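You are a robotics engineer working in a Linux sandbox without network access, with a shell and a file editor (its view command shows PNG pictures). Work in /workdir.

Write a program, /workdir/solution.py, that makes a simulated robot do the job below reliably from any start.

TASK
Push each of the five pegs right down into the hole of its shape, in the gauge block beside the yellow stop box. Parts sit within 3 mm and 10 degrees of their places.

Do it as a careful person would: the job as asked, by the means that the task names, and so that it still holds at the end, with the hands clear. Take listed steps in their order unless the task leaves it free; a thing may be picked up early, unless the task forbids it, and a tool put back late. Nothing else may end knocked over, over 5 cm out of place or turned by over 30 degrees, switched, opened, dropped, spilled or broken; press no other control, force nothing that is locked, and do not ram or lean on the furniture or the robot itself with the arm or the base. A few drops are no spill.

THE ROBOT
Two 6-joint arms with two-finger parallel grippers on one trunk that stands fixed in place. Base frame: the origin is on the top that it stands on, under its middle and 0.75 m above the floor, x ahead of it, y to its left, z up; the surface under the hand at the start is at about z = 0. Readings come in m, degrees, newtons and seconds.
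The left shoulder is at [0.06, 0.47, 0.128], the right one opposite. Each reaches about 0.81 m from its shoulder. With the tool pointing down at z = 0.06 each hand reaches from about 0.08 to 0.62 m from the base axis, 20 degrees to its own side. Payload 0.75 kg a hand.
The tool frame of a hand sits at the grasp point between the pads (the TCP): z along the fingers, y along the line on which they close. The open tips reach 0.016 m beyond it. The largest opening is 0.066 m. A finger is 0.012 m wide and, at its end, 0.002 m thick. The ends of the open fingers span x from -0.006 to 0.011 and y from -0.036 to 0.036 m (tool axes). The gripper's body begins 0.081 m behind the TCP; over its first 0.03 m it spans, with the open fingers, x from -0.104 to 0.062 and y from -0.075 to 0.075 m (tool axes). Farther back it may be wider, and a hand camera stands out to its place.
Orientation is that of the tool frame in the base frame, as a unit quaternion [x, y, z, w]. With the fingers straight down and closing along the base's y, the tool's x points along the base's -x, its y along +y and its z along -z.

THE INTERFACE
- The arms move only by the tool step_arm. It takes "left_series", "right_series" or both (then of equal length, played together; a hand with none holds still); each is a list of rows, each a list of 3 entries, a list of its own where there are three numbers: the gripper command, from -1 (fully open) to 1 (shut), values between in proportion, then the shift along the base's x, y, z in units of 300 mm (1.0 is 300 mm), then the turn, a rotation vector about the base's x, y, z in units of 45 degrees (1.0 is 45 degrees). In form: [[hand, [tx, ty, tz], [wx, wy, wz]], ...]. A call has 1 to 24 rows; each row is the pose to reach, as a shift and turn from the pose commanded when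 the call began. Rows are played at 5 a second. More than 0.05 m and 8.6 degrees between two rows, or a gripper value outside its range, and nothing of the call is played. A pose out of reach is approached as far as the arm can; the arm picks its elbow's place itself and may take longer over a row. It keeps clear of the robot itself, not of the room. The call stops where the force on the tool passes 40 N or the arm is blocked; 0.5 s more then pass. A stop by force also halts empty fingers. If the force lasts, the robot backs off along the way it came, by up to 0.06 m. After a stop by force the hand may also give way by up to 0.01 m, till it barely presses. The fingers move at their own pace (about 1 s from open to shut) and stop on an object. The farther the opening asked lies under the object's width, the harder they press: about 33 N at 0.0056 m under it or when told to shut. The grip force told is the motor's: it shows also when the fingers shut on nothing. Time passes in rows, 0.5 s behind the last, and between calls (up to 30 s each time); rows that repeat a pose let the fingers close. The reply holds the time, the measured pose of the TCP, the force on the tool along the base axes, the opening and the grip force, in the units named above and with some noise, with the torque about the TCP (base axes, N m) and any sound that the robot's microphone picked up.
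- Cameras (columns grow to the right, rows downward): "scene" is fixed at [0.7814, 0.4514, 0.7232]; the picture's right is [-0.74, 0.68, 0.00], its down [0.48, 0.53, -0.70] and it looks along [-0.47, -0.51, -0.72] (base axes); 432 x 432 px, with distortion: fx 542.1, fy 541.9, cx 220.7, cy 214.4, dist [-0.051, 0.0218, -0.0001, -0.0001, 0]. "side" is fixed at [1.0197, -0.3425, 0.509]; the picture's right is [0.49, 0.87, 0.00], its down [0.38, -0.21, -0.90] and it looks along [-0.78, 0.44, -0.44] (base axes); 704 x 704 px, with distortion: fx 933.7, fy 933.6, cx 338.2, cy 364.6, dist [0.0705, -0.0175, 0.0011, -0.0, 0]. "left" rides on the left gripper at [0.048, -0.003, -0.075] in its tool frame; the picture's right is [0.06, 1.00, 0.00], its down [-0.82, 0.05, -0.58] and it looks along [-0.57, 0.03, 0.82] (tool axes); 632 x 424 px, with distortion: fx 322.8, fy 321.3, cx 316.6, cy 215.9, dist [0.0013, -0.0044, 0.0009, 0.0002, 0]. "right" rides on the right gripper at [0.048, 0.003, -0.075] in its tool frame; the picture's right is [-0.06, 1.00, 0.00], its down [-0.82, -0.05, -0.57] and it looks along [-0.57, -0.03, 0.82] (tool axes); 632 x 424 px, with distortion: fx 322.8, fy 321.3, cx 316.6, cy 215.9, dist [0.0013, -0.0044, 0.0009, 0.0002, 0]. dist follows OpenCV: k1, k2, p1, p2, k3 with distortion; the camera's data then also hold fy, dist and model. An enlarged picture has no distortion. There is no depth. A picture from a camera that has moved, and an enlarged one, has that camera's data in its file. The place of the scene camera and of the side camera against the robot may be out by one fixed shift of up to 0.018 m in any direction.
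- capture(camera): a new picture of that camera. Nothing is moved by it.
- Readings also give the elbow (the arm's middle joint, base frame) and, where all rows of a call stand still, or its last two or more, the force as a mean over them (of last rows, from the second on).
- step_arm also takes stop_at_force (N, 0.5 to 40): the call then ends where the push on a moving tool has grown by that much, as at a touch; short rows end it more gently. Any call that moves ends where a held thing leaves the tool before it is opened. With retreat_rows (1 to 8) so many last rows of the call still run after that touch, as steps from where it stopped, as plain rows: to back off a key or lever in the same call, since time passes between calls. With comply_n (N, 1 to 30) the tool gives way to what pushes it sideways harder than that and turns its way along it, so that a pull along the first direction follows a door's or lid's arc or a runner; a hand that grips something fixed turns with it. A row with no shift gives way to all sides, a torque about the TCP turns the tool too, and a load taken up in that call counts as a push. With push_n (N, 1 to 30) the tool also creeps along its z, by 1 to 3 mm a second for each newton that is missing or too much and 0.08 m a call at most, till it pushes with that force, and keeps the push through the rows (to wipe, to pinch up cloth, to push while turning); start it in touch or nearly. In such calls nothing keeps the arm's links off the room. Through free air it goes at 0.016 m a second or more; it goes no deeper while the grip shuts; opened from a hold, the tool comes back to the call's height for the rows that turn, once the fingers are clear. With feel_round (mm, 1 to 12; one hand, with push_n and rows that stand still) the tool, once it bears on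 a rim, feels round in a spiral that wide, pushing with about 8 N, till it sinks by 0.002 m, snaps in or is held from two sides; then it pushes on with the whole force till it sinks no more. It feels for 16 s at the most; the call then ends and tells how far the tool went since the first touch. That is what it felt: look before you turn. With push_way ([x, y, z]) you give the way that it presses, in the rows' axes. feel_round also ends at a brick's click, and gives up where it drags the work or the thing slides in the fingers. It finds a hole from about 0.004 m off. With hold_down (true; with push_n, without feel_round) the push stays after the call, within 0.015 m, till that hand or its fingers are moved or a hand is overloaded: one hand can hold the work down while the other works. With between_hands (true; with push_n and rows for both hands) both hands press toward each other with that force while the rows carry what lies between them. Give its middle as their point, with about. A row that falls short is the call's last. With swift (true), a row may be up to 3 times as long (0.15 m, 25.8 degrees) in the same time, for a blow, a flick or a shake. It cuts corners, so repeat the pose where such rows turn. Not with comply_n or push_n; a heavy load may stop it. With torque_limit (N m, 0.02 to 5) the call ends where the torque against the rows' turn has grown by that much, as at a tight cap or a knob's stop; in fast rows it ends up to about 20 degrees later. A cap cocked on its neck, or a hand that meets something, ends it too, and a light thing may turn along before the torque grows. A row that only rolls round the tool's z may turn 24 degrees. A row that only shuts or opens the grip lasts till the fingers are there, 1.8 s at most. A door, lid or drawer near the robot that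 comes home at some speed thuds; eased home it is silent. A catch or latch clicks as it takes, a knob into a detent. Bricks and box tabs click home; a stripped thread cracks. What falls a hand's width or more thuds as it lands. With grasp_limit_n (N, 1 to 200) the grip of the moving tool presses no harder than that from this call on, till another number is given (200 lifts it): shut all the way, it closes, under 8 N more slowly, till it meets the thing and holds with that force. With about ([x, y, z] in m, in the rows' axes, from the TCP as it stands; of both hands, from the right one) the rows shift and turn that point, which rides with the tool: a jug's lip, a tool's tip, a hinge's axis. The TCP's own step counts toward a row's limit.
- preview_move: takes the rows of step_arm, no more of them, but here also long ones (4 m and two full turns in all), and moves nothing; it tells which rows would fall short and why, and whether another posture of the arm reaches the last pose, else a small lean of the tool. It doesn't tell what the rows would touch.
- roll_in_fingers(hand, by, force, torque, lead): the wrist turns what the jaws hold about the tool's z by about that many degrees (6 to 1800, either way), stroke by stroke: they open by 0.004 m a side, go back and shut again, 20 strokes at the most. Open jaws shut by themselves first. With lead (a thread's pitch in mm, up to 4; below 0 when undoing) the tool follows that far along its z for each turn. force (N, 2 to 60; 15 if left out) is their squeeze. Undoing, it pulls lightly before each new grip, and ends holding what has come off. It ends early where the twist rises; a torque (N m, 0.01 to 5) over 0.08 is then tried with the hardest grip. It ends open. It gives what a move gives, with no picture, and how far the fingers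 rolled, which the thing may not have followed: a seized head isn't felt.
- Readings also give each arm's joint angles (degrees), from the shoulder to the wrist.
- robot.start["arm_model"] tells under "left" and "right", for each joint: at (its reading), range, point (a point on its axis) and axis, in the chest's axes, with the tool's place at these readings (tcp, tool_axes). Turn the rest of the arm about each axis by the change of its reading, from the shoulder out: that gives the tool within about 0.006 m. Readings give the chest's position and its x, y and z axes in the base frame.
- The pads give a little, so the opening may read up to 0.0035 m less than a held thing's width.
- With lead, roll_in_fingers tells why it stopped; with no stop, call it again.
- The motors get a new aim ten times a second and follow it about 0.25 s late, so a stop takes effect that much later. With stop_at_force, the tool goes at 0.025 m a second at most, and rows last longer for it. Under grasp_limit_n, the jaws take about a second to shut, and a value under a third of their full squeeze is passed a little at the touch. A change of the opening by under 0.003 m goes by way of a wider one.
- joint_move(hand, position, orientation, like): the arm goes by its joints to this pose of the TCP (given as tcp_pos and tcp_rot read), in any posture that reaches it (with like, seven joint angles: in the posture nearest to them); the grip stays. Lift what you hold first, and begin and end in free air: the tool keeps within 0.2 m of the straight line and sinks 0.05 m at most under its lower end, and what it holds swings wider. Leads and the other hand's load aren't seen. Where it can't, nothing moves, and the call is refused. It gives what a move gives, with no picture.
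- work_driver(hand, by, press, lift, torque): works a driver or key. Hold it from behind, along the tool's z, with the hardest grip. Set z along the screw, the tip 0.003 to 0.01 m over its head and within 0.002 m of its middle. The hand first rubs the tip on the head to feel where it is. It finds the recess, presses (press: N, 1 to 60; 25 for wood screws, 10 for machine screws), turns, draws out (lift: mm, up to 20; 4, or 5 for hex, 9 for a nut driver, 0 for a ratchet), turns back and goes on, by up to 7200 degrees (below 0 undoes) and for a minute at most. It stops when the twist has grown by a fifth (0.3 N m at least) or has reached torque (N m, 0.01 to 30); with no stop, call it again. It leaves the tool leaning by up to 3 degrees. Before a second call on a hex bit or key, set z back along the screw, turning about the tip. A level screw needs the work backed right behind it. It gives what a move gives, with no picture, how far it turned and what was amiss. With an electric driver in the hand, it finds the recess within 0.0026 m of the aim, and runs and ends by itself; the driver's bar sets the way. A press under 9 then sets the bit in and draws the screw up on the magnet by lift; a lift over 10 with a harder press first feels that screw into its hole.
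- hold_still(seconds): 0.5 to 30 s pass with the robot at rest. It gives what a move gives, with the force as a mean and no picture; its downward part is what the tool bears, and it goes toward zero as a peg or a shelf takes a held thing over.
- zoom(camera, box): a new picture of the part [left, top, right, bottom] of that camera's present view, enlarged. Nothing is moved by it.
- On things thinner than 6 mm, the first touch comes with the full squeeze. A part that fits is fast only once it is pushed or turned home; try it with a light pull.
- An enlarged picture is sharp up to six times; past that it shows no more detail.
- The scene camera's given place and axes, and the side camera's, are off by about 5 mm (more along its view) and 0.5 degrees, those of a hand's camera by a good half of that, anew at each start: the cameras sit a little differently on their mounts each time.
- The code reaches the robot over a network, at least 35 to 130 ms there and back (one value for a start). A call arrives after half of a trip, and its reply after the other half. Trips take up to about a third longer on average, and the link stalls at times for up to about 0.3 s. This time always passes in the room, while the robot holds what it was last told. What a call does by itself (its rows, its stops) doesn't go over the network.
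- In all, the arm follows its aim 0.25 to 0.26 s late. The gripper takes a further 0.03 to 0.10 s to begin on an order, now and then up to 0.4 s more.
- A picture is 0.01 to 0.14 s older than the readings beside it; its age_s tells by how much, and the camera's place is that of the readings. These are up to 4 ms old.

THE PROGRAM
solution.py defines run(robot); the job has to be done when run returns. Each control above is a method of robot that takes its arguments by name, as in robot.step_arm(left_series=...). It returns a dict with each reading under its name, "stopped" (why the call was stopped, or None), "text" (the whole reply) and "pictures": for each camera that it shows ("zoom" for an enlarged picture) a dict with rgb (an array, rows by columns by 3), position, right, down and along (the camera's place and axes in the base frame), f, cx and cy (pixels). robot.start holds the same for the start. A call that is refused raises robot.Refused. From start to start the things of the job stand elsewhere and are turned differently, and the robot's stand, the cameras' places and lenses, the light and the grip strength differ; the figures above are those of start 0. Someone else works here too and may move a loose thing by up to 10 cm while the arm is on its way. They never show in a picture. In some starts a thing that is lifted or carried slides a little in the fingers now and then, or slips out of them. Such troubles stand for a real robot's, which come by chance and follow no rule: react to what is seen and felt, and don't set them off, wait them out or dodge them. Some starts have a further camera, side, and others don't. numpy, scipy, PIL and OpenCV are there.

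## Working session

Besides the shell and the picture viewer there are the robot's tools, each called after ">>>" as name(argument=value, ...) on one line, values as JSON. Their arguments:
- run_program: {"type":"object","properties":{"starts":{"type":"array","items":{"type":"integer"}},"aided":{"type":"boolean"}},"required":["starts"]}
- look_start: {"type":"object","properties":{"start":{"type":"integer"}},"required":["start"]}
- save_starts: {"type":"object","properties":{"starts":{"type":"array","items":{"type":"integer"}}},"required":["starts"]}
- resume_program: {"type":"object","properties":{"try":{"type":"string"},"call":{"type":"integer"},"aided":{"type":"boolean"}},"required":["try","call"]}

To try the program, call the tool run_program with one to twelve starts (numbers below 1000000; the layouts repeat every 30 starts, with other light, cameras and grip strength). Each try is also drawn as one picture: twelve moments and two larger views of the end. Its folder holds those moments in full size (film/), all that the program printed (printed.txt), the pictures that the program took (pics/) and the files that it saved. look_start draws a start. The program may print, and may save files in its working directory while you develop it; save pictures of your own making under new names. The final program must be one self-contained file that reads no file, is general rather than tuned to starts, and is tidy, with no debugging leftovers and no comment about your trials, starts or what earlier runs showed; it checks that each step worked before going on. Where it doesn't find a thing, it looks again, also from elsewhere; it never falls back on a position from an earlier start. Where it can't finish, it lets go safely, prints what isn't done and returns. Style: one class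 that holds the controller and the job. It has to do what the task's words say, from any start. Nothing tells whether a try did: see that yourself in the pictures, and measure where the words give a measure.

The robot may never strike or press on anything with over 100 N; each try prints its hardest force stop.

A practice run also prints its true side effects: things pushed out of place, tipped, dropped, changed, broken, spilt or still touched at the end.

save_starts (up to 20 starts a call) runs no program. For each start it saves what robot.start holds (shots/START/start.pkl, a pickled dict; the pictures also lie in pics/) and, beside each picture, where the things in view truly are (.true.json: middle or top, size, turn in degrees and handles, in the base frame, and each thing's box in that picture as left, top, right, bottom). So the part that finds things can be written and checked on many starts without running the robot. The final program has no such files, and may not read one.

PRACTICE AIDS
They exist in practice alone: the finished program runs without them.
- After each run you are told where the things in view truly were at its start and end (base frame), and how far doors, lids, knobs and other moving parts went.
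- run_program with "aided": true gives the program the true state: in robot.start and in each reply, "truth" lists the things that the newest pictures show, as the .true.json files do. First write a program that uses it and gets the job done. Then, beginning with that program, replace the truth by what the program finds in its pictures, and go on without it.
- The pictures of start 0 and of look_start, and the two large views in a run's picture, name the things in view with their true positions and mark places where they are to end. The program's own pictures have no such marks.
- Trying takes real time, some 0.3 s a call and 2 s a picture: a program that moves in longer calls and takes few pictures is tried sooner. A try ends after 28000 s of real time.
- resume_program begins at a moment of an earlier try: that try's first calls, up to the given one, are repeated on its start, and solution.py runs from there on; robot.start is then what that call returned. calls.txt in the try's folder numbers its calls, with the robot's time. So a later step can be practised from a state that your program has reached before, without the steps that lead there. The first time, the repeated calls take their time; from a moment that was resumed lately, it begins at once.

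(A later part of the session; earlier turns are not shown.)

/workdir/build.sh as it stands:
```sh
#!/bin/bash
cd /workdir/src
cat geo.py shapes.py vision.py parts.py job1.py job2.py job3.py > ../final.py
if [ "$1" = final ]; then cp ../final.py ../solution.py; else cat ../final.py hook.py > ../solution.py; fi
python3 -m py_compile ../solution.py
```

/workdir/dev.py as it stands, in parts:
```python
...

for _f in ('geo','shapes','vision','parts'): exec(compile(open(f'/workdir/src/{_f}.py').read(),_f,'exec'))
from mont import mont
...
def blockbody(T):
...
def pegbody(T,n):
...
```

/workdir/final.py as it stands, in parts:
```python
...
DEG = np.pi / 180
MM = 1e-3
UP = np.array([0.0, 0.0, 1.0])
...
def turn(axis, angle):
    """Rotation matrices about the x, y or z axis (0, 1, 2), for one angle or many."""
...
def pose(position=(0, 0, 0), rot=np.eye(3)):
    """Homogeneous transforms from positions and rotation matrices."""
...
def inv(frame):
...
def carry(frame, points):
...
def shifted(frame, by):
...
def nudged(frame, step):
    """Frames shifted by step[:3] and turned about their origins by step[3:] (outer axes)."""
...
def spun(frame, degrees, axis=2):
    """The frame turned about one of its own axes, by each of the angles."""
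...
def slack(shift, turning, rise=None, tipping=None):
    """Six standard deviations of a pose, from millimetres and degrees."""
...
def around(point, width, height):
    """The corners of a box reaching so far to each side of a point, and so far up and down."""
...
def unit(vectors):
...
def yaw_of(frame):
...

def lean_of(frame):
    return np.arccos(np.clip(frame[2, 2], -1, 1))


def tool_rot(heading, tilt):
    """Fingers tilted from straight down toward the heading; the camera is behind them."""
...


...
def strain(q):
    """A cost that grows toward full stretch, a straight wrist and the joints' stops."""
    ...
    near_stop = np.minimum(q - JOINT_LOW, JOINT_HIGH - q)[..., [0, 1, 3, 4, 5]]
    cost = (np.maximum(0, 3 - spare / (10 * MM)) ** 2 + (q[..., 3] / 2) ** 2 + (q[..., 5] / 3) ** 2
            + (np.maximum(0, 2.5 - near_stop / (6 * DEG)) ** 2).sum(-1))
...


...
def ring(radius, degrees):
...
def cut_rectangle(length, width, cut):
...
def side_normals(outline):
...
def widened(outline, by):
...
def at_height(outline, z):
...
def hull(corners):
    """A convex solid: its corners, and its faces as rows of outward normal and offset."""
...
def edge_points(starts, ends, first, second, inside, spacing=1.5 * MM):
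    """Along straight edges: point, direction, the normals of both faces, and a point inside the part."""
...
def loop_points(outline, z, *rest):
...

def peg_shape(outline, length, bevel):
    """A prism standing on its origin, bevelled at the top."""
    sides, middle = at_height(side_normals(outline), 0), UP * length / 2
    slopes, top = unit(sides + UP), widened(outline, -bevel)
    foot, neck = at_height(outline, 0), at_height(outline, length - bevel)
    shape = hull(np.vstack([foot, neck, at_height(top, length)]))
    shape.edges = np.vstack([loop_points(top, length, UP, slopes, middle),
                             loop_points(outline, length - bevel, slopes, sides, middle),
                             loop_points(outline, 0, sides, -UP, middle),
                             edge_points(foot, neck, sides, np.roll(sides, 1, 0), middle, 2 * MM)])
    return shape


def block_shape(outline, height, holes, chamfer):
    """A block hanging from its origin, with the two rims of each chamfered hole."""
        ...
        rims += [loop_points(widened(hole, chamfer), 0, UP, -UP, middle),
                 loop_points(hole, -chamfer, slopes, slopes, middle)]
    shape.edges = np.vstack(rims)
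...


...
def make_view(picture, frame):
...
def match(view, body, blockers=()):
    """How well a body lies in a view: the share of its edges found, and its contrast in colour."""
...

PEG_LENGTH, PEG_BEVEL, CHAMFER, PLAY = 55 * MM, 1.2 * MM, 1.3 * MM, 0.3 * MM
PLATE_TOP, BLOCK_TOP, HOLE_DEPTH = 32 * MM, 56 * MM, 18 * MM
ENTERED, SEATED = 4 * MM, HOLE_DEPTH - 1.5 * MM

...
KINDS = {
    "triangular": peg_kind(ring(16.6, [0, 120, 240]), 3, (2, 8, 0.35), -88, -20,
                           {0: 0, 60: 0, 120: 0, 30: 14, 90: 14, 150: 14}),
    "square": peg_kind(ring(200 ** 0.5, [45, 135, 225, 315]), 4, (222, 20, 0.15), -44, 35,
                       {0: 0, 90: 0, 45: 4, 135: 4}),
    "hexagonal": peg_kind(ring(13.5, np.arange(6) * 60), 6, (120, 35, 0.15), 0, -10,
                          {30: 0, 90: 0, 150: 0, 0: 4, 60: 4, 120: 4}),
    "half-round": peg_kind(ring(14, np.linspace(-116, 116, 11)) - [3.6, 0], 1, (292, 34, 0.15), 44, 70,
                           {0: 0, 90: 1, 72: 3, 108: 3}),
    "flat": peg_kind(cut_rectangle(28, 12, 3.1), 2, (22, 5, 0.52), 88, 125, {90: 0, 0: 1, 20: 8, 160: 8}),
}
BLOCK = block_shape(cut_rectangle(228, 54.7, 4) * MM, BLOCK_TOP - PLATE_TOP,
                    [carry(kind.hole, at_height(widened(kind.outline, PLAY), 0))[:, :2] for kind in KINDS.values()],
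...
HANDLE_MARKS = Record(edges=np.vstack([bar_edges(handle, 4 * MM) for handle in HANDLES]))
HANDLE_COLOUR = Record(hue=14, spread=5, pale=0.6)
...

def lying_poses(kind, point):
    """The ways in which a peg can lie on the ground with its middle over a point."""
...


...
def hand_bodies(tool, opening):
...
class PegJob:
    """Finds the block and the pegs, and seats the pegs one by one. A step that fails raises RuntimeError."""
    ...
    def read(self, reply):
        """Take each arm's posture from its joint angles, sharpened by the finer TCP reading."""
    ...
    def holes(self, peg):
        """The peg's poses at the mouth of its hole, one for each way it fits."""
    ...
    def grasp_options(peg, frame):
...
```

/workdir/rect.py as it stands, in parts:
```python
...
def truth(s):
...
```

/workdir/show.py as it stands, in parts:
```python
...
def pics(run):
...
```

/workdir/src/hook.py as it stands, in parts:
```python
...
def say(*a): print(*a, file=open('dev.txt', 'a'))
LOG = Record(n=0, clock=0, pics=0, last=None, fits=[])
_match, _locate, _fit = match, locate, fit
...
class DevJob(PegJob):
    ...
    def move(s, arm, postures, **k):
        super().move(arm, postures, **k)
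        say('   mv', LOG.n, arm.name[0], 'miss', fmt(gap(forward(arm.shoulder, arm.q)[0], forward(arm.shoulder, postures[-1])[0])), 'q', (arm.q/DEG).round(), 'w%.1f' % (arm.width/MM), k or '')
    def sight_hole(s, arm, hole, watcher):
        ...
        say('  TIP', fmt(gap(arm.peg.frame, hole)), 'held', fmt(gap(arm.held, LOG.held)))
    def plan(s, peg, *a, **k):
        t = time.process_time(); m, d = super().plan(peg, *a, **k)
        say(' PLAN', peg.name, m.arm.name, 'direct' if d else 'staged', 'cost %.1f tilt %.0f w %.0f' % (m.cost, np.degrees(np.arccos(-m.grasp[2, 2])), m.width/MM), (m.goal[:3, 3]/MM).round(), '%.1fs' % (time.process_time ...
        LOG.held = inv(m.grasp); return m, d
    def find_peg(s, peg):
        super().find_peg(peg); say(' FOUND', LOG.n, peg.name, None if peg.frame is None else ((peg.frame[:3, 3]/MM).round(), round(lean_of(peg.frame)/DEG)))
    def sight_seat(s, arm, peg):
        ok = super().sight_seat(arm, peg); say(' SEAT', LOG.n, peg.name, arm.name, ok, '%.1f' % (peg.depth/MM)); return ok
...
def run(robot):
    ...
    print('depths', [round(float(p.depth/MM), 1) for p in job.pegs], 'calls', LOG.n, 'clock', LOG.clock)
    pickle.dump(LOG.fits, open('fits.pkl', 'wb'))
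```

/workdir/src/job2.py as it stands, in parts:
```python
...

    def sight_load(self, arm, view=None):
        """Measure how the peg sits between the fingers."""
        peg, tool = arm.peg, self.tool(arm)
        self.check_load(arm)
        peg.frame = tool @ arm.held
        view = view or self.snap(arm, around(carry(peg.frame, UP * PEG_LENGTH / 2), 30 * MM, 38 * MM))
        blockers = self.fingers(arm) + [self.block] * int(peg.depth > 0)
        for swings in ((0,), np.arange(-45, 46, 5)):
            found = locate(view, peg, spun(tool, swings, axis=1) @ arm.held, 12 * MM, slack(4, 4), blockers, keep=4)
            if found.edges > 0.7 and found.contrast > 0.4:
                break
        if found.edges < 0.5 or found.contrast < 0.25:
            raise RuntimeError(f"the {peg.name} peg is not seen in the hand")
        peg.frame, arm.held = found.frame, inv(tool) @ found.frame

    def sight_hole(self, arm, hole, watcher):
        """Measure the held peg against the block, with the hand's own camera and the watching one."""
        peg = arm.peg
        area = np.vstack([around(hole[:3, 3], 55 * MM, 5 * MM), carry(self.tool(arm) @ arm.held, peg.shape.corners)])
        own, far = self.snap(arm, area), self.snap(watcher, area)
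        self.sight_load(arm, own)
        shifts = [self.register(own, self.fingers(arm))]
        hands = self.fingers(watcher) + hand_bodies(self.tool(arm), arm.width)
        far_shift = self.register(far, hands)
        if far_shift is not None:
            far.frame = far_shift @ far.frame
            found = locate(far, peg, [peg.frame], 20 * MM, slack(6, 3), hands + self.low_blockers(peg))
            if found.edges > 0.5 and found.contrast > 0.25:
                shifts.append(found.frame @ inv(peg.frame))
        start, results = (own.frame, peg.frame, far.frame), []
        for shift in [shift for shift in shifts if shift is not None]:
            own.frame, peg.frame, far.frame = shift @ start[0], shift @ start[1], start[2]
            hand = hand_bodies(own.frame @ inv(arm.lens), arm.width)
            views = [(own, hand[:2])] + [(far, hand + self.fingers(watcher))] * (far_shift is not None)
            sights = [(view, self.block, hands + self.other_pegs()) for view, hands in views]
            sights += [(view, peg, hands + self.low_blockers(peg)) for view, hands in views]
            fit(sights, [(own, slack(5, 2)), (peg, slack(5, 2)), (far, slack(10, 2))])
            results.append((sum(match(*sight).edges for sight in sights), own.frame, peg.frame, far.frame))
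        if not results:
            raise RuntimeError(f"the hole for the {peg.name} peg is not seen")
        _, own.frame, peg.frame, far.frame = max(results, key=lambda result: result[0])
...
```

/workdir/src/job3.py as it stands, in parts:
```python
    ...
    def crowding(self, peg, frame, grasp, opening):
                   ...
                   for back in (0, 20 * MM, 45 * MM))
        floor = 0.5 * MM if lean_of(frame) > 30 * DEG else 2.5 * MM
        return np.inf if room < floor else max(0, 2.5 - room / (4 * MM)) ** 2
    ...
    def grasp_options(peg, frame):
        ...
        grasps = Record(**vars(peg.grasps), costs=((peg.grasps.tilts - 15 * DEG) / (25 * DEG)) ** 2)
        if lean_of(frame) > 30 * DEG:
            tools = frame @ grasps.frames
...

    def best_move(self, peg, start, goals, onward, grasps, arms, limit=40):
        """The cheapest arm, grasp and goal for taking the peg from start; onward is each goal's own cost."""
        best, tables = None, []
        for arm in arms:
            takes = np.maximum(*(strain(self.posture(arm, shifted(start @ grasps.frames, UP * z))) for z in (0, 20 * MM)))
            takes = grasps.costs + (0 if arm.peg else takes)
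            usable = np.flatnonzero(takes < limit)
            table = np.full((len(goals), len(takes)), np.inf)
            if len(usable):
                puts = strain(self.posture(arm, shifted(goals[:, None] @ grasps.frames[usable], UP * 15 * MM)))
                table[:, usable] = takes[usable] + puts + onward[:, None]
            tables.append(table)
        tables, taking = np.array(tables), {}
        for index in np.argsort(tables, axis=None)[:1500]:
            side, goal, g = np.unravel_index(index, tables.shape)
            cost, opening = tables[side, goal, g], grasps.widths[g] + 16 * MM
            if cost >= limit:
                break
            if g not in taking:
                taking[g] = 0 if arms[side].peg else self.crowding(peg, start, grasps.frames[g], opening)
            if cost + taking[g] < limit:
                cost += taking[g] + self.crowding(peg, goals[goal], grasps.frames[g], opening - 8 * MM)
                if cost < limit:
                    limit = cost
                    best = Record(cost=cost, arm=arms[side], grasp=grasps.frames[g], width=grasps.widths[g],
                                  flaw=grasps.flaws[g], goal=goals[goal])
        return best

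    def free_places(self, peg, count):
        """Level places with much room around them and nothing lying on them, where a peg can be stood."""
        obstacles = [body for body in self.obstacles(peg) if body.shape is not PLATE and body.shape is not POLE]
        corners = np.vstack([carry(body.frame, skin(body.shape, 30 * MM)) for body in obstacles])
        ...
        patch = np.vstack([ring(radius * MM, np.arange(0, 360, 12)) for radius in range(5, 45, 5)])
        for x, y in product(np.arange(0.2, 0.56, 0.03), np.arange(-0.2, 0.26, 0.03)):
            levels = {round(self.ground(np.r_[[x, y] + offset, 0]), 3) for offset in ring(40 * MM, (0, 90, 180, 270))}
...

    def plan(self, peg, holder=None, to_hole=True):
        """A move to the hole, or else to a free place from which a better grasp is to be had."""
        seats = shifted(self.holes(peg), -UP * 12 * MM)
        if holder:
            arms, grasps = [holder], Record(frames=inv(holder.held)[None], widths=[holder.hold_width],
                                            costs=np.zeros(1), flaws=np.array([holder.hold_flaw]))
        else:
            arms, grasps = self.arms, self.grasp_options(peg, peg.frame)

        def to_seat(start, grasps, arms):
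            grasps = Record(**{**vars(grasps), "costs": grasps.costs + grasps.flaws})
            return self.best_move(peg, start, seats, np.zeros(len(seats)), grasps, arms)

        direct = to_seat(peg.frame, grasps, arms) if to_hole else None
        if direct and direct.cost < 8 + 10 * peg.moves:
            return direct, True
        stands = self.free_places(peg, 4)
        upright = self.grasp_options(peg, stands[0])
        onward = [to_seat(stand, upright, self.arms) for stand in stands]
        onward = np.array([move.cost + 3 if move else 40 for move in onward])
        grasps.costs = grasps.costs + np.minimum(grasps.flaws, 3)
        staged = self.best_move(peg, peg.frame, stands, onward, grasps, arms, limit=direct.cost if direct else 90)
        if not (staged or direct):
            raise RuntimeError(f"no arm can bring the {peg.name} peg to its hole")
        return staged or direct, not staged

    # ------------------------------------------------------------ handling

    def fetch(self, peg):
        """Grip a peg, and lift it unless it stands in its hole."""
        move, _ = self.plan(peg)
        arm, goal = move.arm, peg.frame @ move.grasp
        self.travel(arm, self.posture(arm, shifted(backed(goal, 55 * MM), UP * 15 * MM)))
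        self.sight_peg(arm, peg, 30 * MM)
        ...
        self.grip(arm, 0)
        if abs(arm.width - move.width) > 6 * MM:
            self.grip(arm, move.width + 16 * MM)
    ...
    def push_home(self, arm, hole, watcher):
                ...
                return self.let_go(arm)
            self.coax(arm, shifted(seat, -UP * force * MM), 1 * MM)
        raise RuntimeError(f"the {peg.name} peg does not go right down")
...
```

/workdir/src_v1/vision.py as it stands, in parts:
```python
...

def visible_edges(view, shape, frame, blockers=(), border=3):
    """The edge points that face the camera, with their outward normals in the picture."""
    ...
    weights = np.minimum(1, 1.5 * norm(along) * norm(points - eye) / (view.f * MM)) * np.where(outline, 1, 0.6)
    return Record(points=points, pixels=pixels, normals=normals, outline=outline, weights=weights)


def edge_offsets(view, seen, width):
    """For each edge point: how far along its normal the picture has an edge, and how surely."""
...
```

```bash
cd /workdir && cat > off.py <<'E'
import pickle,sys,time
exec(open('/workdir/final.py').read())
np.set_printoptions(precision=1,suppress=True,linewidth=200)
def fake(layout):
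    return Record(start=pickle.load(open(f'/workdir/shots/{layout}/start.pkl','rb')),Refused=ValueError)
def job_from(run,layout,upto):
    j=PegJob(fake(layout));F=[f for f in pickle.load(open(f'/workdir/runs/{run}/fits.pkl','rb')) if f['n']<=upto]
    b=[f for f in F if f['name']=='block'][1]['frame'];j.block.frame=pose([*b[:2,3],BLOCK_TOP],turn(2,yaw_of(b)))
    j.plate.frame=[f for f in F if f['name']=='handles'][-1]['frame'];j.rack.frame=[f for f in F if f['name']=='rack'][-1]['frame']
    n0=[f for f in F if f['name']=='rack'][-1]['n']
    for p in j.pegs:
        c=[f for f in F if f['name']==p.name and f['n']>n0]
        p.frame=c[0]['frame'] if c else None
    j.overview=make_view(j.pictures['scene'],j.fixed[0].frame)
    for a in j.arms:a.q=a.rest
    return j
def tell(m): return None if m is None else (m.arm.name,round(float(m.cost),1),'tilt',round(np.degrees(np.arctan2(-m.grasp[2,0],-m.grasp[2,2]))),'w',round(m.width/MM),(m.goal[:3,3]/MM).round(),round(yaw_of(m.goal)/DEG))
E
cat > t12.py <<'E'
from off import *
j=job_from('009_start50',20,146);p=j.pegs[3];print(p.frame[:3,3],yaw_of(p.frame)/DEG)
seats=shifted(j.holes(p),-UP*12*MM)
def to_seat(s):
    g=j.grasp_options(p,s);g.costs=g.costs+g.flaws
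    return j.best_move(p,s,seats,np.zeros(len(seats)),g,j.arms)
print(tell(to_seat(p.frame)))
for y in range(0,360,20): print(y,tell(to_seat(spun(pose([.41,.07,.032]),y))))
print(tell(j.plan(p)[0]))
E
python3 t12.py
```

```text
[0.4 0.1 0. ] -140.83278357919562
None
0 ('left', 3.1, 'tilt', 50, 'w', 20, array([646.,  62.,  44.]), 34)
20 ('left', 3.2, 'tilt', 50, 'w', 20, array([646.,  62.,  44.]), 34)
40 ('left', 10.9, 'tilt', 45, 'w', 20, array([646.,  62.,  44.]), 34)
60 ('left', 3.4, 'tilt', 50, 'w', 20, array([646.,  62.,  44.]), 34)
80 ('left', 3.1, 'tilt', 50, 'w', 20, array([646.,  62.,  44.]), 34)
100 ('left', 3.1, 'tilt', 50, 'w', 20, array([646.,  62.,  44.]), 34)
120 ('left', 3.1, 'tilt', 50, 'w', 20, array([646.,  62.,  44.]), 34)
140 ('left', 4.0, 'tilt', 50, 'w', 20, array([646.,  62.,  44.]), 34)
160 None
180 None
200 None
220 None
240 None
260 None
280 None
300 ('left', 6.0, 'tilt', 50, 'w', 20, array([646.,  62.,  44.]), 34)
320 ('left', 3.1, 'tilt', 50, 'w', 20, array([646.,  62.,  44.]), 34)
340 ('left', 3.1, 'tilt', 50, 'w', 20, array([646.,  62.,  44.]), 34)
('left', 6.4, 'tilt', 15, 'w', 20, array([290., 190.,   0.]), 180)
```

```bash
cd /workdir && grep "trian" runs/009_start58/dev.txt | head -4 | cut -c1-150; python3 - <<'E'
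import pickle
F=pickle.load(open('/workdir/runs/009_start58/fits.pkl','rb'))
print([(f['n'],f['name']) for f in F[:16]])
E
ls runs/009_start58/pics | head -3; n=$(grep -m1 "FOUND.*trian" runs/009_start58/dev.txt | awk '{print $2}'); python3 - <<E
from show import *
r='runs/009_start58'
im=cv2.imread(r+'/pics/000_right.png');im2=cv2.imread(r+'/pics/000_scene.png')
mont([shown(r,$n,plain=True),shown(r,$n),im,im2],2,640,h=520)
E
```

```text
    loc 15 trian e0.44 c0.52 n120 [ 354.  -133.8    0.2    0.     0.    72.1] 0.5s
    loc 15 trian e0.88 c0.93 n148 [ 319.9 -115.3    7.1  -31.1   90.4  -64.3] 0.7s
 FOUND 15 triangular (array([ 320., -115.,    7.]), 89)
    loc 74 trian e0.44 c0.52 n120 [ 33.6 -18.7  -7.   93.2 -66.5 113.5] 0.6s
[(3, 'block'), (4, 'block'), (5, 'block'), (6, 'block'), (7, 'handles'), (7, 'rack'), (9, 'fingers'), (9, 'block'), (12, 'fingers'), (12, 'block'), (15, 'triangular'), (15, 'triangular'), (17, 'square'), (19, 'hexagonal'), (21, 'half-round'), (23, 'flat')]
000_left.json
000_left.png
000_right.json
```

View /workdir/v/m.png

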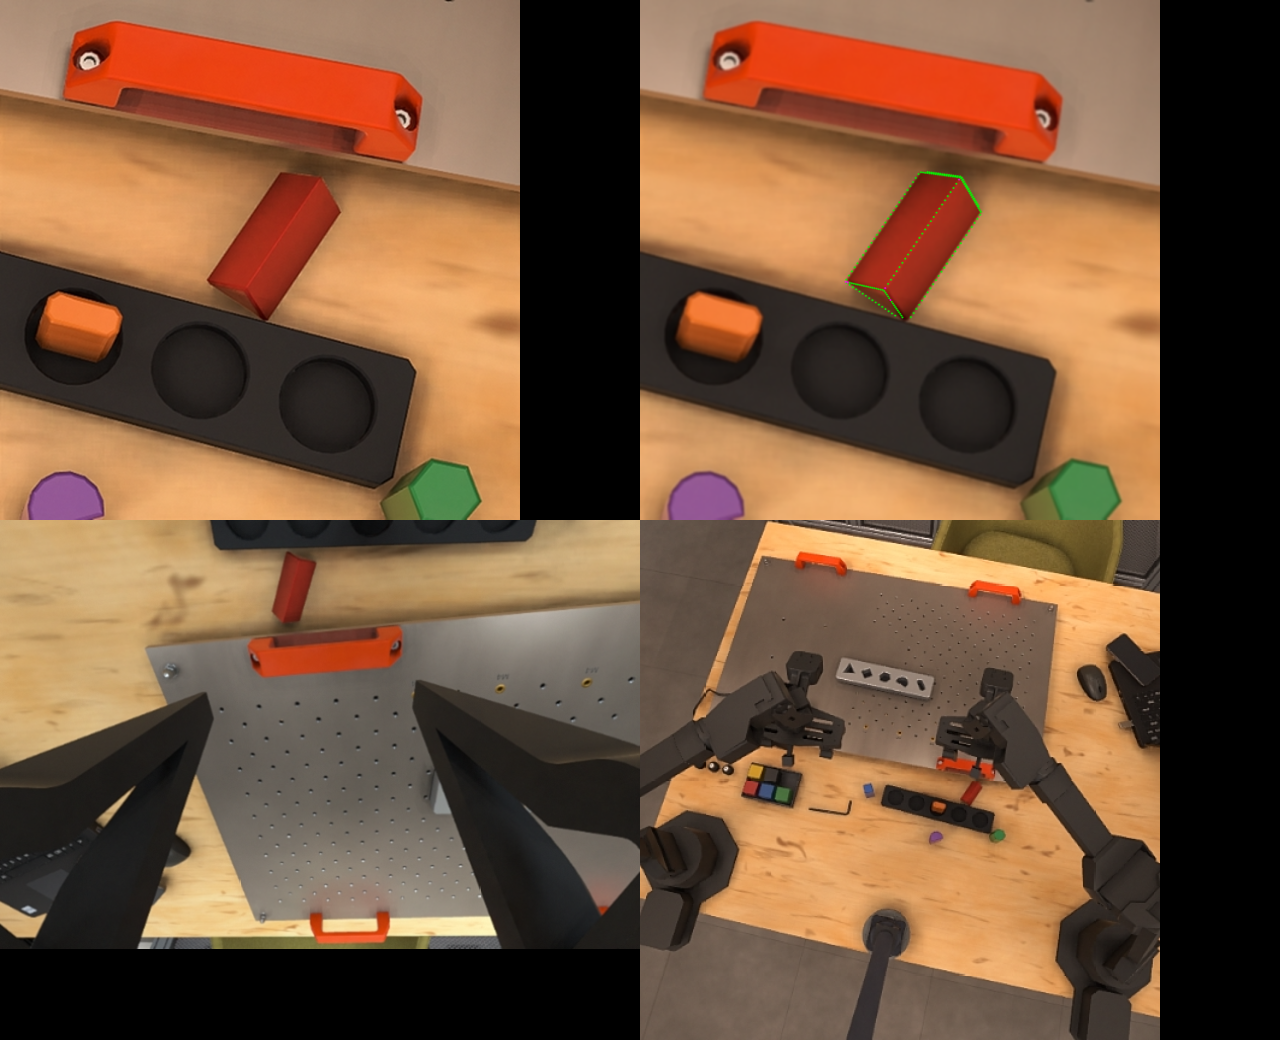

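```bash
cd /workdir && python3 - <<E
from show import *
r='runs/009_start58';P=pics(r)
a=cv2.imread(P[15]);h,w=a.shape[:2]
a=a[int(h*.28):int(h*.66),int(w*.33):int(w*.72)]
L=[a]
import subprocess
for l in open(r+'/dev.txt'):
    if l.startswith(' > insert'):
        n=int(l.split()[2]);k=[c for c in P if c>n]
        b=cv2.imread(P[k[3]]);L.append(b)
r='runs/009_start30';P=pics(r)
n=[int(l.split()[2]) for l in open(r+'/dev.txt') if l.startswith(' > insert')][-1];k=[c for c in P if c>n];L.append(cv2.imread(P[k[3]]))
mont([cv2.resize(x,None,fx=3,fy=3,interpolation=cv2.INTER_CUBIC) for x in L],3,520,h=400)
E
```

```text
(no output)
```

View /workdir/v/m.png

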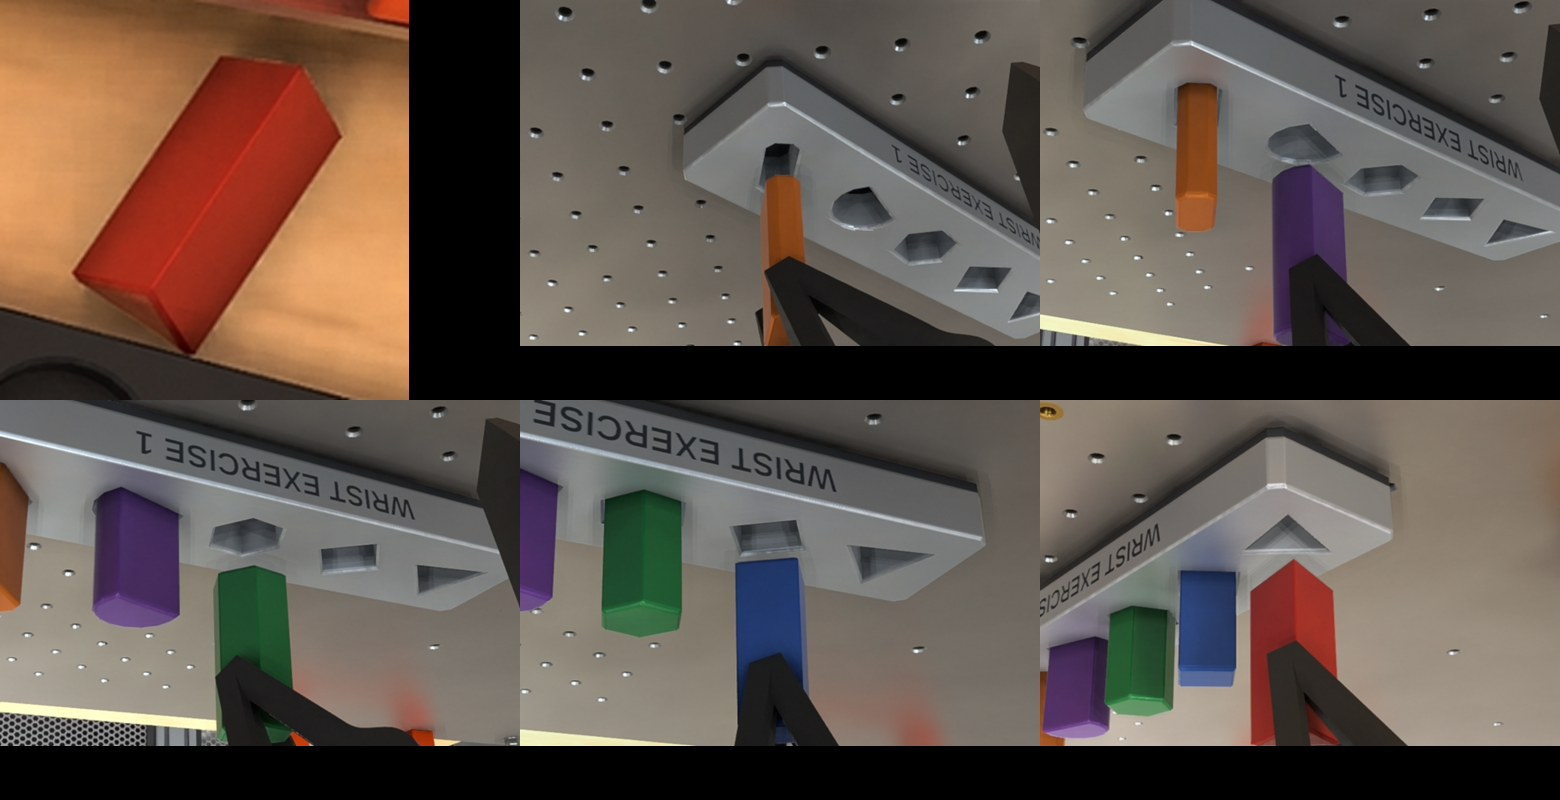

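```bash
cd /workdir && cat > bundle.py <<'E'
from show import *
import inspect,os
src=open('src/vision.py').read();a=src.index('def visible_edges');b=src.index('def edge_offsets')
exec(src[a:b].replace('def visible_edges','def vis2').replace('weights=weights)','weights=weights,idx=np.flatnonzero(keep))'))
P0=dict(L=228,W=54.7,cut=4,ch=1.3,cz=1.3,play=.3,tri=16.6,sq=20,hex=13.5,DR=14,DA=116,fl=28,fw=12,fc=3.1,tb=1.2,tz=1.2,fb=1.0,fz=1.0,len=55)
for i in range(5): P0.update({f'x{i}':0,f'y{i}':0,f't{i}':0})
names=list(KINDS)
def pshape(o,p):
    length=p['len']*MM
    sides,middle=at_height(side_normals(o),0),UP*length/2
    top,bot=widened(o,-p['tb']*MM),widened(o,-p['fb']*MM);up,dn=unit(sides+UP),unit(sides-UP)
    foot,neck=at_height(o,p['fz']*MM),at_height(o,length-p['tz']*MM)
    return np.vstack([loop_points(top,length,UP,up,middle),loop_points(o,length-p['tz']*MM,up,sides,middle),loop_points(o,p['fz']*MM,sides,dn,middle),loop_points(bot,0,dn,-UP,middle),edge_points(foot,neck,sides,np.roll(sides,1,0),middle,2*MM)])
def shapes(p):
    O=[ring(p['tri'],[0,120,240]),ring(p['sq']/2**.5,[45,135,225,315]),ring(p['hex'],np.arange(6)*60),ring(p['DR'],np.linspace(-p['DA'],p['DA'],11))-[3.6,0],cut_rectangle(p['fl'],p['fw'],p['fc'])]
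    out={n:pshape(o*MM,p) for n,o in zip(names,O)}
    rims=[loop_points(cut_rectangle(p['L'],p['W'],p['cut'])*MM,0,UP,UP,UP*0,6*MM)]
    for i,(n,o) in enumerate(zip(names,O)):
        H=KINDS[n].hole;H=pose(H[:3,3]+[p[f'x{i}']*MM,p[f'y{i}']*MM,0],H[:3,:3]@turn(2,p[f't{i}']*DEG))
        hole=carry(H,at_height(widened(o*MM,p['play']*MM),0))[:,:2]
        slopes,middle=unit(UP-at_height(side_normals(hole),0)),np.r_[hole.mean(0),0]
        rims+=[loop_points(widened(hole,p['ch']*MM),0,UP,-UP,middle),loop_points(hole,-p['cz']*MM,slopes,slopes,middle)]
    out['block']=np.vstack(rims);return out
G=[]
for run in sorted(glob.glob('runs/00[89]_*')+glob.glob('runs/01*')):
    if not os.path.exists(run+'/fits.pkl'): continue
    P=pics(run);F=[f for f in pickle.load(open(run+'/fits.pkl','rb')) if f['tag']=='joint'];seen=set();i=0
    while i+3<len(F):
        g=F[i:i+4]
        if not(g[0]['name']==g[1]['name']=='block' and g[2]['name']!='block' and g[0]['n']!=g[1]['n']): i+=1;continue
        i+=4
        if g[0]['n'] in seen: continue
        seen.add(g[0]['n'])
        h=g[2]['frame'][2,3]-BLOCK_TOP
        if h<1.5*MM or h>20*MM: continue
        V=[getview(P,g[0]),getview(P,g[1])]
        for v in V:v.image=v.image.astype(np.float16)
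        G.append(Record(V=V,block=g[0]['frame'],peg=Record(frame=g[2]['frame']),name=g[2]['name'],bl=[blk(f) for f in g],run=run,n=g[0]['n']))
print(len(G));p=dict(P0);K=list(p);k=len(K)
prior=np.array([1/.02**2 if n in('x0','x4','y0','y4') else 1/1.0**2 for n in K])
for it,width in enumerate((2.5,2,1.6,1.6,1.3,1.3)):
    S=shapes(p);D={n:np.stack([(shapes({**p,q:p[q]+1e-5})[n][:,0]-S[n][:,0])/1e-5 for q in K],-1) for n in S} if 0 else None
    SS=[shapes({**p,q:p[q]+1e-5}) for q in K];D={n:np.stack([(s[n][:,0]-S[n][:,0])/1e-5 for s in SS],-1) for n in S}
    N=np.diag(prior);B=prior*np.array([P0[q]-p[q] for q in K]);keep=[];tot=[]
    for g in G:
        n_=np.zeros((18+k,18+k));b_=np.zeros(18+k);n_[:18,:18]=np.diag(1/np.tile(slack(5,2),3)**2);sc=[]
        for j in range(4):
            v=Record(**vars(g.V[j%2]));v.image=v.image.astype(np.float32);nm='block' if j<2 else g.name;fr=g.block if j<2 else g.peg.frame
            s=vis2(v,Record(edges=S[nm]),fr,g.bl[j])
            if len(s.points)<5: continue
            o,t=edge_offsets(v,s,width);loc=carry(inv(v.frame),s.points);sc.append(np.average(t,weights=s.weights))
            ac=np.c_[s.normals,-(s.normals*loc[:,:2]).sum(1)/loc[:,2]];ac=v.f/loc[:,2:]*ac@v.frame[:3,:3].T
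            r=np.zeros((len(o),18+k));r[:,6*(j%2):6*(j%2)+6]=-np.c_[ac,np.cross(s.points-v.frame[:3,3],ac)]
            if j>=2:r[:,12:18]=np.c_[ac,np.cross(s.points-fr[:3,3],ac)]
            r[:,18:]=np.einsum('ni,nik->nk',ac@fr[:3,:3],D[nm][s.idx]);w=t*s.weights/(2+width)**2
            n_+=r.T@(w[:,None]*r);b_+=r.T@(w*o)
        A=np.linalg.inv(n_[:18,:18]);C=n_[:18,18:];keep.append((A,C,b_[:18]));tot.append(np.mean(sc))
        if min(sc)>.4: N+=n_[18:,18:]-C.T@A@C;B+=b_[18:]-C.T@A@b_[:18]
    d=np.linalg.solve(N,B)*1.5
    for g,(A,C,b) in zip(G,keep):
        st=A@(b-C@d)
        for j,t in enumerate(g.V+[g.peg]):t.frame=nudged(t.frame,st[6*j:6*j+6])
    for q,x in zip(K,d):p[q]+=x
    print(it,round(np.mean(tot),3))
print({q:round(float(x),2) for q,x in p.items()});print({q:round(float(x),2) for q,x in zip(K,np.sqrt(np.diag(np.linalg.inv(N))))})
E
time python3 bundle.py
```

```text
65
0 0.74
1 0.742
2 0.725
3 0.727
4 0.705
5 0.706
{'L': 228.96, 'W': 54.59, 'cut': 3.6, 'ch': 0.93, 'cz': 1.22, 'play': 0.37, 'tri': 16.39, 'sq': 19.95, 'hex': 13.46, 'DR': 13.86, 'DA': 115.55, 'fl': 27.9, 'fw': 11.92, 'fc': 2.96, 'tb': 1.05, 'tz': 0.8, 'fb': 0.45, 'fz': 0.31, 'len': 54.53, 'x0': 0.0, 'y0': -0.0, 't0': -0.1, 'x1': -0.01, 'y1': 0.02, 't1': -0.02, 'x2': 0.11, 'y2': 0.03, 't2': 0.0, 'x3': -0.03, 'y3': -0.28, 't3': 0.01, 'x4': 0.0, 'y4': 0.0, 't4': -0.42}
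{'L': 0.19, 'W': 0.09, 'cut': 0.25, 'ch': 0.03, 'cz': 0.03, 'play': 0.03, 'tri': 0.05, 'sq': 0.04, 'hex': 0.03, 'DR': 0.03, 'DA': 0.3, 'fl': 0.08, 'fw': 0.06, 'fc': 0.04, 'tb': 0.04, 'tz': 0.05, 'fb': 0.24, 'fz': 0.15, 'len': 0.16, 'x0': 0.02, 'y0': 0.02, 't0': 0.18, 'x1': 0.07, 'y1': 0.06, 't1': 0.24, 'x2': 0.07, 'y2': 0.05, 't2': 0.3, 'x3': 0.07, 'y3': 0.06, 't3': 0.28, 'x4': 0.02, 'y4': 0.02, 't4': 0.31}
real	0m50.936s
user	0m53.994s
sys	0m0.974s
```

```bash
cd /workdir && cat > sub.py <<'E'
def sub(f,a,b,n=1):
    f='/workdir/src/'+f+'.py';s=open(f).read(); assert s.count(a)==n,(f,a,s.count(a)); open(f,'w').write(s.replace(a,b))
def between(f,a,b,new):
    f='/workdir/src/'+f+'.py';s=open(f).read();i=s.index(a);j=s.index(b,i+1) if b else len(s);open(f,'w').write(s[:i]+new+s[j:])
E
python3 - <<'E'
from sub import *
between('shapes','def peg_shape','def block_shape','''def peg_shape(outline, length, bevel):
    """A prism standing on its origin, bevelled at both ends."""
    sides, middle = at_height(side_normals(outline), 0), UP * length / 2
    face, low, high = widened(outline, -bevel), at_height(outline, bevel), at_height(outline, length - bevel)
    shape = hull(np.vstack([at_height(face, 0), low, high, at_height(face, length)]))
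    edges = [edge_points(low, high, sides, np.roll(sides, 1, 0), middle, 2 * MM)]
    for end, inner, out in ((0, bevel, -UP), (length, length - bevel, UP)):
        slopes = unit(sides + out)
        edges += [loop_points(face, end, out, slopes, middle), loop_points(outline, inner, slopes, sides, middle)]
    shape.edges = np.vstack(edges)
    return shape


''')
sub('shapes',"loop_points(hole, -chamfer, slopes","loop_points(hole, -1.25 * chamfer, slopes")
sub('parts',"55 * MM, 1.2 * MM, 1.3 * MM, 0.3 * MM","55 * MM, 0.9 * MM, 0.95 * MM, 0.35 * MM")
sub('parts',"ring(16.6,","ring(16.4,")
sub('parts',"ring(14, np.linspace(-116, 116, 11)) - [3.6, 0]","ring(13.9, np.linspace(-115.5, 115.5, 11)) - [3.9, 0]")
sub('parts',"cut_rectangle(28, 12, 3.1)","cut_rectangle(28, 12, 3)")
sub('parts',"cut_rectangle(228, 54.7, 4)","cut_rectangle(229, 54.6, 3.7)")
sub('parts',"ENTERED, SEATED =","END_FOR_END = pose([0, 0, PEG_LENGTH], turn(0, np.pi))\nENTERED, SEATED =")
sub('geo',"np.maximum(0, 3 - spare / (10 * MM)) ** 2","np.maximum(0, 5 - spare / (5.5 * MM)) ** 2")
between('job2','    def sight_load','    def sight_seat','''    def sight_load(self, arm, view=None):
        """Measure how the peg sits between the fingers, looking near its last seat first."""
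        self.check_load(arm)
        peg, tool, finds = arm.peg, self.tool(arm), []
        peg.frame = tool @ arm.held
        view = view or self.snap(arm, around(carry(peg.frame, UP * PEG_LENGTH / 2), 30 * MM, 38 * MM))
        for reach, swings in ((2 * MM, (0,)), (14 * MM, (-4, 0, 4)), (14 * MM, np.arange(-50, 51, 5))):
            finds.append(locate(view, peg, spun(tool, swings, axis=1) @ arm.held, reach, slack(4, 4),
                                self.fingers(arm) + [self.block], keep=4))
            found = max(finds, key=lambda find: find.score)
            if found.edges > 0.78 and found.contrast > 0.4:
                break
        if found.edges < 0.5 or found.contrast < 0.25:
            raise RuntimeError(f"the {peg.name} peg is not seen in the hand")
        peg.frame, arm.held = found.frame, inv(tool) @ found.frame

    def sight_hole(self, arm, hole, watcher):
        """Measure the held peg against the block, with the hand's own camera and the watching one."""
        peg = arm.peg
        area = np.vstack([around(hole[:3, 3], 55 * MM, 5 * MM), carry(self.tool(arm) @ arm.held, peg.shape.corners)])
        own, far = self.snap(arm, area), self.snap(watcher, area)
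        self.sight_load(arm, own)
        hands = self.fingers(watcher) + hand_bodies(self.tool(arm), arm.width)
        own_shift, far_shift = self.register(own, self.fingers(arm)), self.register(far, hands)
        guesses = [] if own_shift is None else [(own_shift @ own.frame, own_shift @ peg.frame)]
        if far_shift is not None:
            far.frame = far_shift @ far.frame
            found = locate(far, peg, [peg.frame], 20 * MM, slack(6, 3), hands + self.low_blockers(peg))
            if found.edges > 0.5 and found.contrast > 0.25:
                guesses += [(camera, found.frame) for camera, _ in guesses]
                guesses.append((found.frame @ inv(peg.frame) @ own.frame, found.frame))
        if not guesses:
            raise RuntimeError(f"the hole for the {peg.name} peg is not seen")
        far_frame, results = far.frame, []
        for own.frame, peg.frame in guesses:
            hand, far.frame = hand_bodies(own.frame @ inv(arm.lens), arm.width), far_frame
            views = [(own, hand[:2])] + [(far, hand + self.fingers(watcher))] * (far_shift is not None)
            sights = [(view, self.block, hands + self.other_pegs()) for view, hands in views]
            sights += [(view, peg, hands + self.low_blockers(peg)) for view, hands in views]
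            fit(sights, [(own, slack(5, 2)), (peg, slack(5, 2)), (far, slack(10, 2))])
            results.append((sum(match(*sight).edges for sight in sights), own.frame, peg.frame, far.frame))
        _, own.frame, peg.frame, far.frame = max(results, key=lambda result: result[0])
        self.correct(arm, own.frame)
        if far_shift is not None and not watcher.fixed:
            self.correct(watcher, far.frame)
        arm.held, peg.depth = inv(self.tool(arm)) @ peg.frame, max(0, BLOCK_TOP - peg.frame[2, 3])

''')
between('job3','    def best_move','    def free_places','''    def best_move(self, peg, start, goals, onward, grasps, arms, limit=40):
        """The cheapest arm, grasp and goal for a peg at start (None if it is held); onward is each goal's own cost."""
        best, tables, taking = None, [], {}
        for arm in arms:
            takes = grasps.costs.copy()
            if start is not None:
                takes += np.max([strain(self.posture(arm, shifted(start @ grasps.frames, UP * z)))
                                 for z in (0, 20 * MM)], axis=0)
            usable = np.flatnonzero(takes < limit)
            tables.append(np.full((len(goals), len(takes)), np.inf))
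            if len(usable):
                puts = np.max([strain(self.posture(arm, shifted(goals[:, None] @ grasps.frames[usable], UP * z)))
                               for z in (-5 * MM, 25 * MM)], axis=0)
                tables[-1][:, usable] = takes[usable] + puts + onward[:, None]
        tables = np.array(tables)
        for index in np.argsort(tables, axis=None)[:3000]:
            side, goal, g = np.unravel_index(index, tables.shape)
            cost, opening = tables[side, goal, g], grasps.widths[g] + 16 * MM
            if cost >= limit:
                break
            if g not in taking:
                taking[g] = 0 if start is None else self.crowding(peg, start, grasps.frames[g], opening)
            if cost + taking[g] < limit:
                cost += taking[g] + self.crowding(peg, goals[goal], grasps.frames[g], opening - 8 * MM)
                if cost < limit:
                    limit = cost
                    best = Record(cost=cost, arm=arms[side], start=start, goal=goals[goal], grasp=grasps.frames[g],
                                  width=grasps.widths[g], flaw=grasps.flaws[g])
        return best

''')
sub('job3',"np.arange(-0.2, 0.26, 0.03)):","np.arange(-0.22, 0.15, 0.03)):")
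between('job3','    def plan(','    # ------------------------------------------------------------ handling','''    def plan(self, peg, holder=None, to_hole=True):
        """A move to the hole, or else to a free place from which a better grasp is to be had."""
        seats = shifted(self.holes(peg), -UP * 12 * MM)
        if holder:
            arms, choices = [holder], [(None, Record(frames=inv(holder.held)[None], widths=[holder.hold_width],
                                                     costs=np.zeros(1), flaws=np.array([holder.hold_flaw])))]
        else:
            ends = [peg.frame, peg.frame @ END_FOR_END] if is_lying(peg.frame) else [peg.frame]
            arms, choices = self.arms, [(start, self.grasp_options(peg, start)) for start in ends]

        def cheapest(choices, arms, goals, onward, flaw_limit, limit):
            moves = [self.best_move(peg, start, goals, onward, Record(**{
                **vars(grasps), "costs": grasps.costs + grasps.flaws.clip(max=flaw_limit)}), arms, limit)
                     for start, grasps in choices]
            return min(filter(None, moves), key=lambda move: move.cost, default=None)

        def to_seat(choices, arms):
            return cheapest(choices, arms, seats, np.zeros(len(seats)), np.inf, 50)

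        direct = to_seat(choices, arms) if to_hole else None
        if direct and direct.cost < 8 + 8 * peg.moves:
            return direct, True
        stands = self.free_places(peg, 5)
        upright = self.grasp_options(peg, stands[0])
        onward = [to_seat([(stand, upright)], self.arms) for stand in stands]
        onward = np.array([move.cost + 2 if move else 60 for move in onward])
        staged = cheapest(choices, arms, stands, onward, 3, direct.cost if direct else 120)
        if not (staged or direct):
            raise RuntimeError(f"no arm can bring the {peg.name} peg to its hole")
        return staged or direct, not staged

''')
sub('job3',"floor = 0.5 * MM if lean_of(frame) > 30 * DEG else","floor = 0.5 * MM if is_lying(frame) else")
sub('job3',"        if lean_of(frame) > 30 * DEG:","        if is_lying(frame):")
sub('job3','''        arm, goal = move.arm, peg.frame @ move.grasp
''','''        arm, peg.frame, goal = move.arm, move.start, move.start @ move.grasp
''')
sub('job3',"if abs(arm.width - move.width) > 6 * MM:","if not max(5 * MM, move.width - 9 * MM) < arm.width < move.width + 6 * MM:")
sub('job3',"self.coax(arm, shifted(seat, -UP * force * MM), 1 * MM)","self.coax(arm, shifted(hole, -UP * (peg.depth + 5 * MM)), 1 * MM)")
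sub('parts','''def lying_poses(''','''def is_lying(frame):
    return frame[2, 2] < np.cos(30 * DEG)


def lying_poses(''')
between('geo','def lean_of','def tool_rot','')
sub('hook',"round(lean_of(peg.frame)/DEG)","round(np.degrees(np.arccos(min(1, peg.frame[2, 2]))))")
sub('hook',"np.degrees(np.arccos(-m.grasp[2, 2]))","np.degrees(np.arctan2(-m.grasp[2, 0], -m.grasp[2, 2]))")
sub('hook',"        super().move(arm, postures, **k)\n","        q0 = arm.q; super().move(arm, postures, **k)\n        LOG.moves.append((arm.name, q0, arm.q, arm.aim, arm.way.copy(), postures[-1], bool(arm.peg), k, arm.synced, LOG.last[arm.name + '_force']))\n")
sub('hook',"fits=[])","fits=[], moves=[])")
sub('hook',"    pickle.dump(LOG.fits,","    pickle.dump(LOG.moves, open('moves.pkl', 'wb'))\n    pickle.dump(LOG.fits,")
E
./build.sh && cat > t13.py <<'E'
from off import *
from rect import truth
import dev
def setup(l):
    j=PegJob(fake(l));T=truth(l)
    j.block.frame=dev.blockbody(T).frame
    v=make_view(j.pictures['scene'],j.fixed[0].frame);j.overview=v
    h=Record(shape=HANDLE_MARKS,colour=HANDLE_COLOUR,frame=None)
    s=T['yellow stop box'];R=turn(2,(s['yaw']+90)*DEG);j.plate.frame=pose(np.r_[s['centre'][:2],0]-R@[0.07,0.226,0],R)
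    r=T.get('peg rack');j.rack.frame=r and pose([*r['centre'][:2],0],turn(2,r['yaw']*DEG))
    for p in j.pegs:
        p.frame=dev.pegbody(T,p.name).frame if p.name+' peg' in T else None
    for a in j.arms:a.q=a.rest
    return j
if __name__=='__main__':
  for l in map(int,sys.argv[1:]):
    j=setup(l);out=[]
    if l==28:j.pegs[0].frame=[f for f in pickle.load(open('runs/009_start58/fits.pkl','rb')) if f['name']=='triangular'][1]['frame']
    for p in j.pegs:
        if p.frame is None:p.failures=99
    while p:=j.next_peg():
        try:m,d=j.plan(p)
        except RuntimeError: out.append(p.name[:3]+':NONE');p.failures=99;continue
        t=tell(m);q=j.posture(m.arm,m.goal@m.grasp)
        if m.cost>4 or not d:out.append('%s:%s%s c%.0f t%d w%d'%(p.name[:3],t[0][0],'D' if d else 'S',t[1],t[3],t[5])+(' bend%.0f'%(q[2]/DEG) if d else ' @%d,%d'%tuple(t[6][:2])))
        p.frame=m.goal
        if d:p.frame=shifted(m.goal,-UP*6*MM);p.depth=18*MM
        else:
            p.moves+=1
            if p.moves>3:p.failures=99
    print(l,' | '.join(out),flush=True)
E
(python3 t13.py $(seq 0 14) > v/a.txt & python3 t13.py $(seq 15 29) > v/b.txt; wait); cat v/a.txt v/b.txt
```

```text
0 fla:lS c5 t15 w12 @440,50
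1 
2 
3 
4 
5 
6 tri:rD c6 t60 w25 bend38 | fla:lD c7 t40 w28 bend75
7 tri:rS c22 t15 w25 @200,110 | tri:lD c20 t75 w25 bend25 | squ:lD c6 t60 w20 bend36
8 
9 
10 hal:lD c8 t35 w28 bend33 | hex:rS c5 t30 w23 @410,50 | tri:lD c4 t25 w25 bend36
11 fla:lD c7 t60 w12 bend33
12 hex:rS c2 t20 w23 @200,140
13 
14 hal:lD c4 t25 w28 bend38
15 hex:lD c5 t45 w23 bend61
16 tri:lS c10 t15 w25 @410,20 | tri:lD c8 t65 w25 bend31 | squ:lD c6 t55 w20 bend35
17 hal:lS c3 t15 w20 @440,50
18 
19 
20 fla:lS c16 t15 w12 @440,50 | fla:lD c14 t65 w28 bend38 | hal:lS c8 t20 w20 @200,140
21 hal:rS c4 t15 w20 @200,110
22 
23 hex:rS c3 t10 w23 @200,-10
24 tri:rD c4 t50 w25 bend38
25 hal:lD c5 t40 w28 bend38
26 
27 
28 tri:NONE
29 tri:lS c3 t20 w25 @470,80 | hex:lD c8 t45 w27 bend42
```

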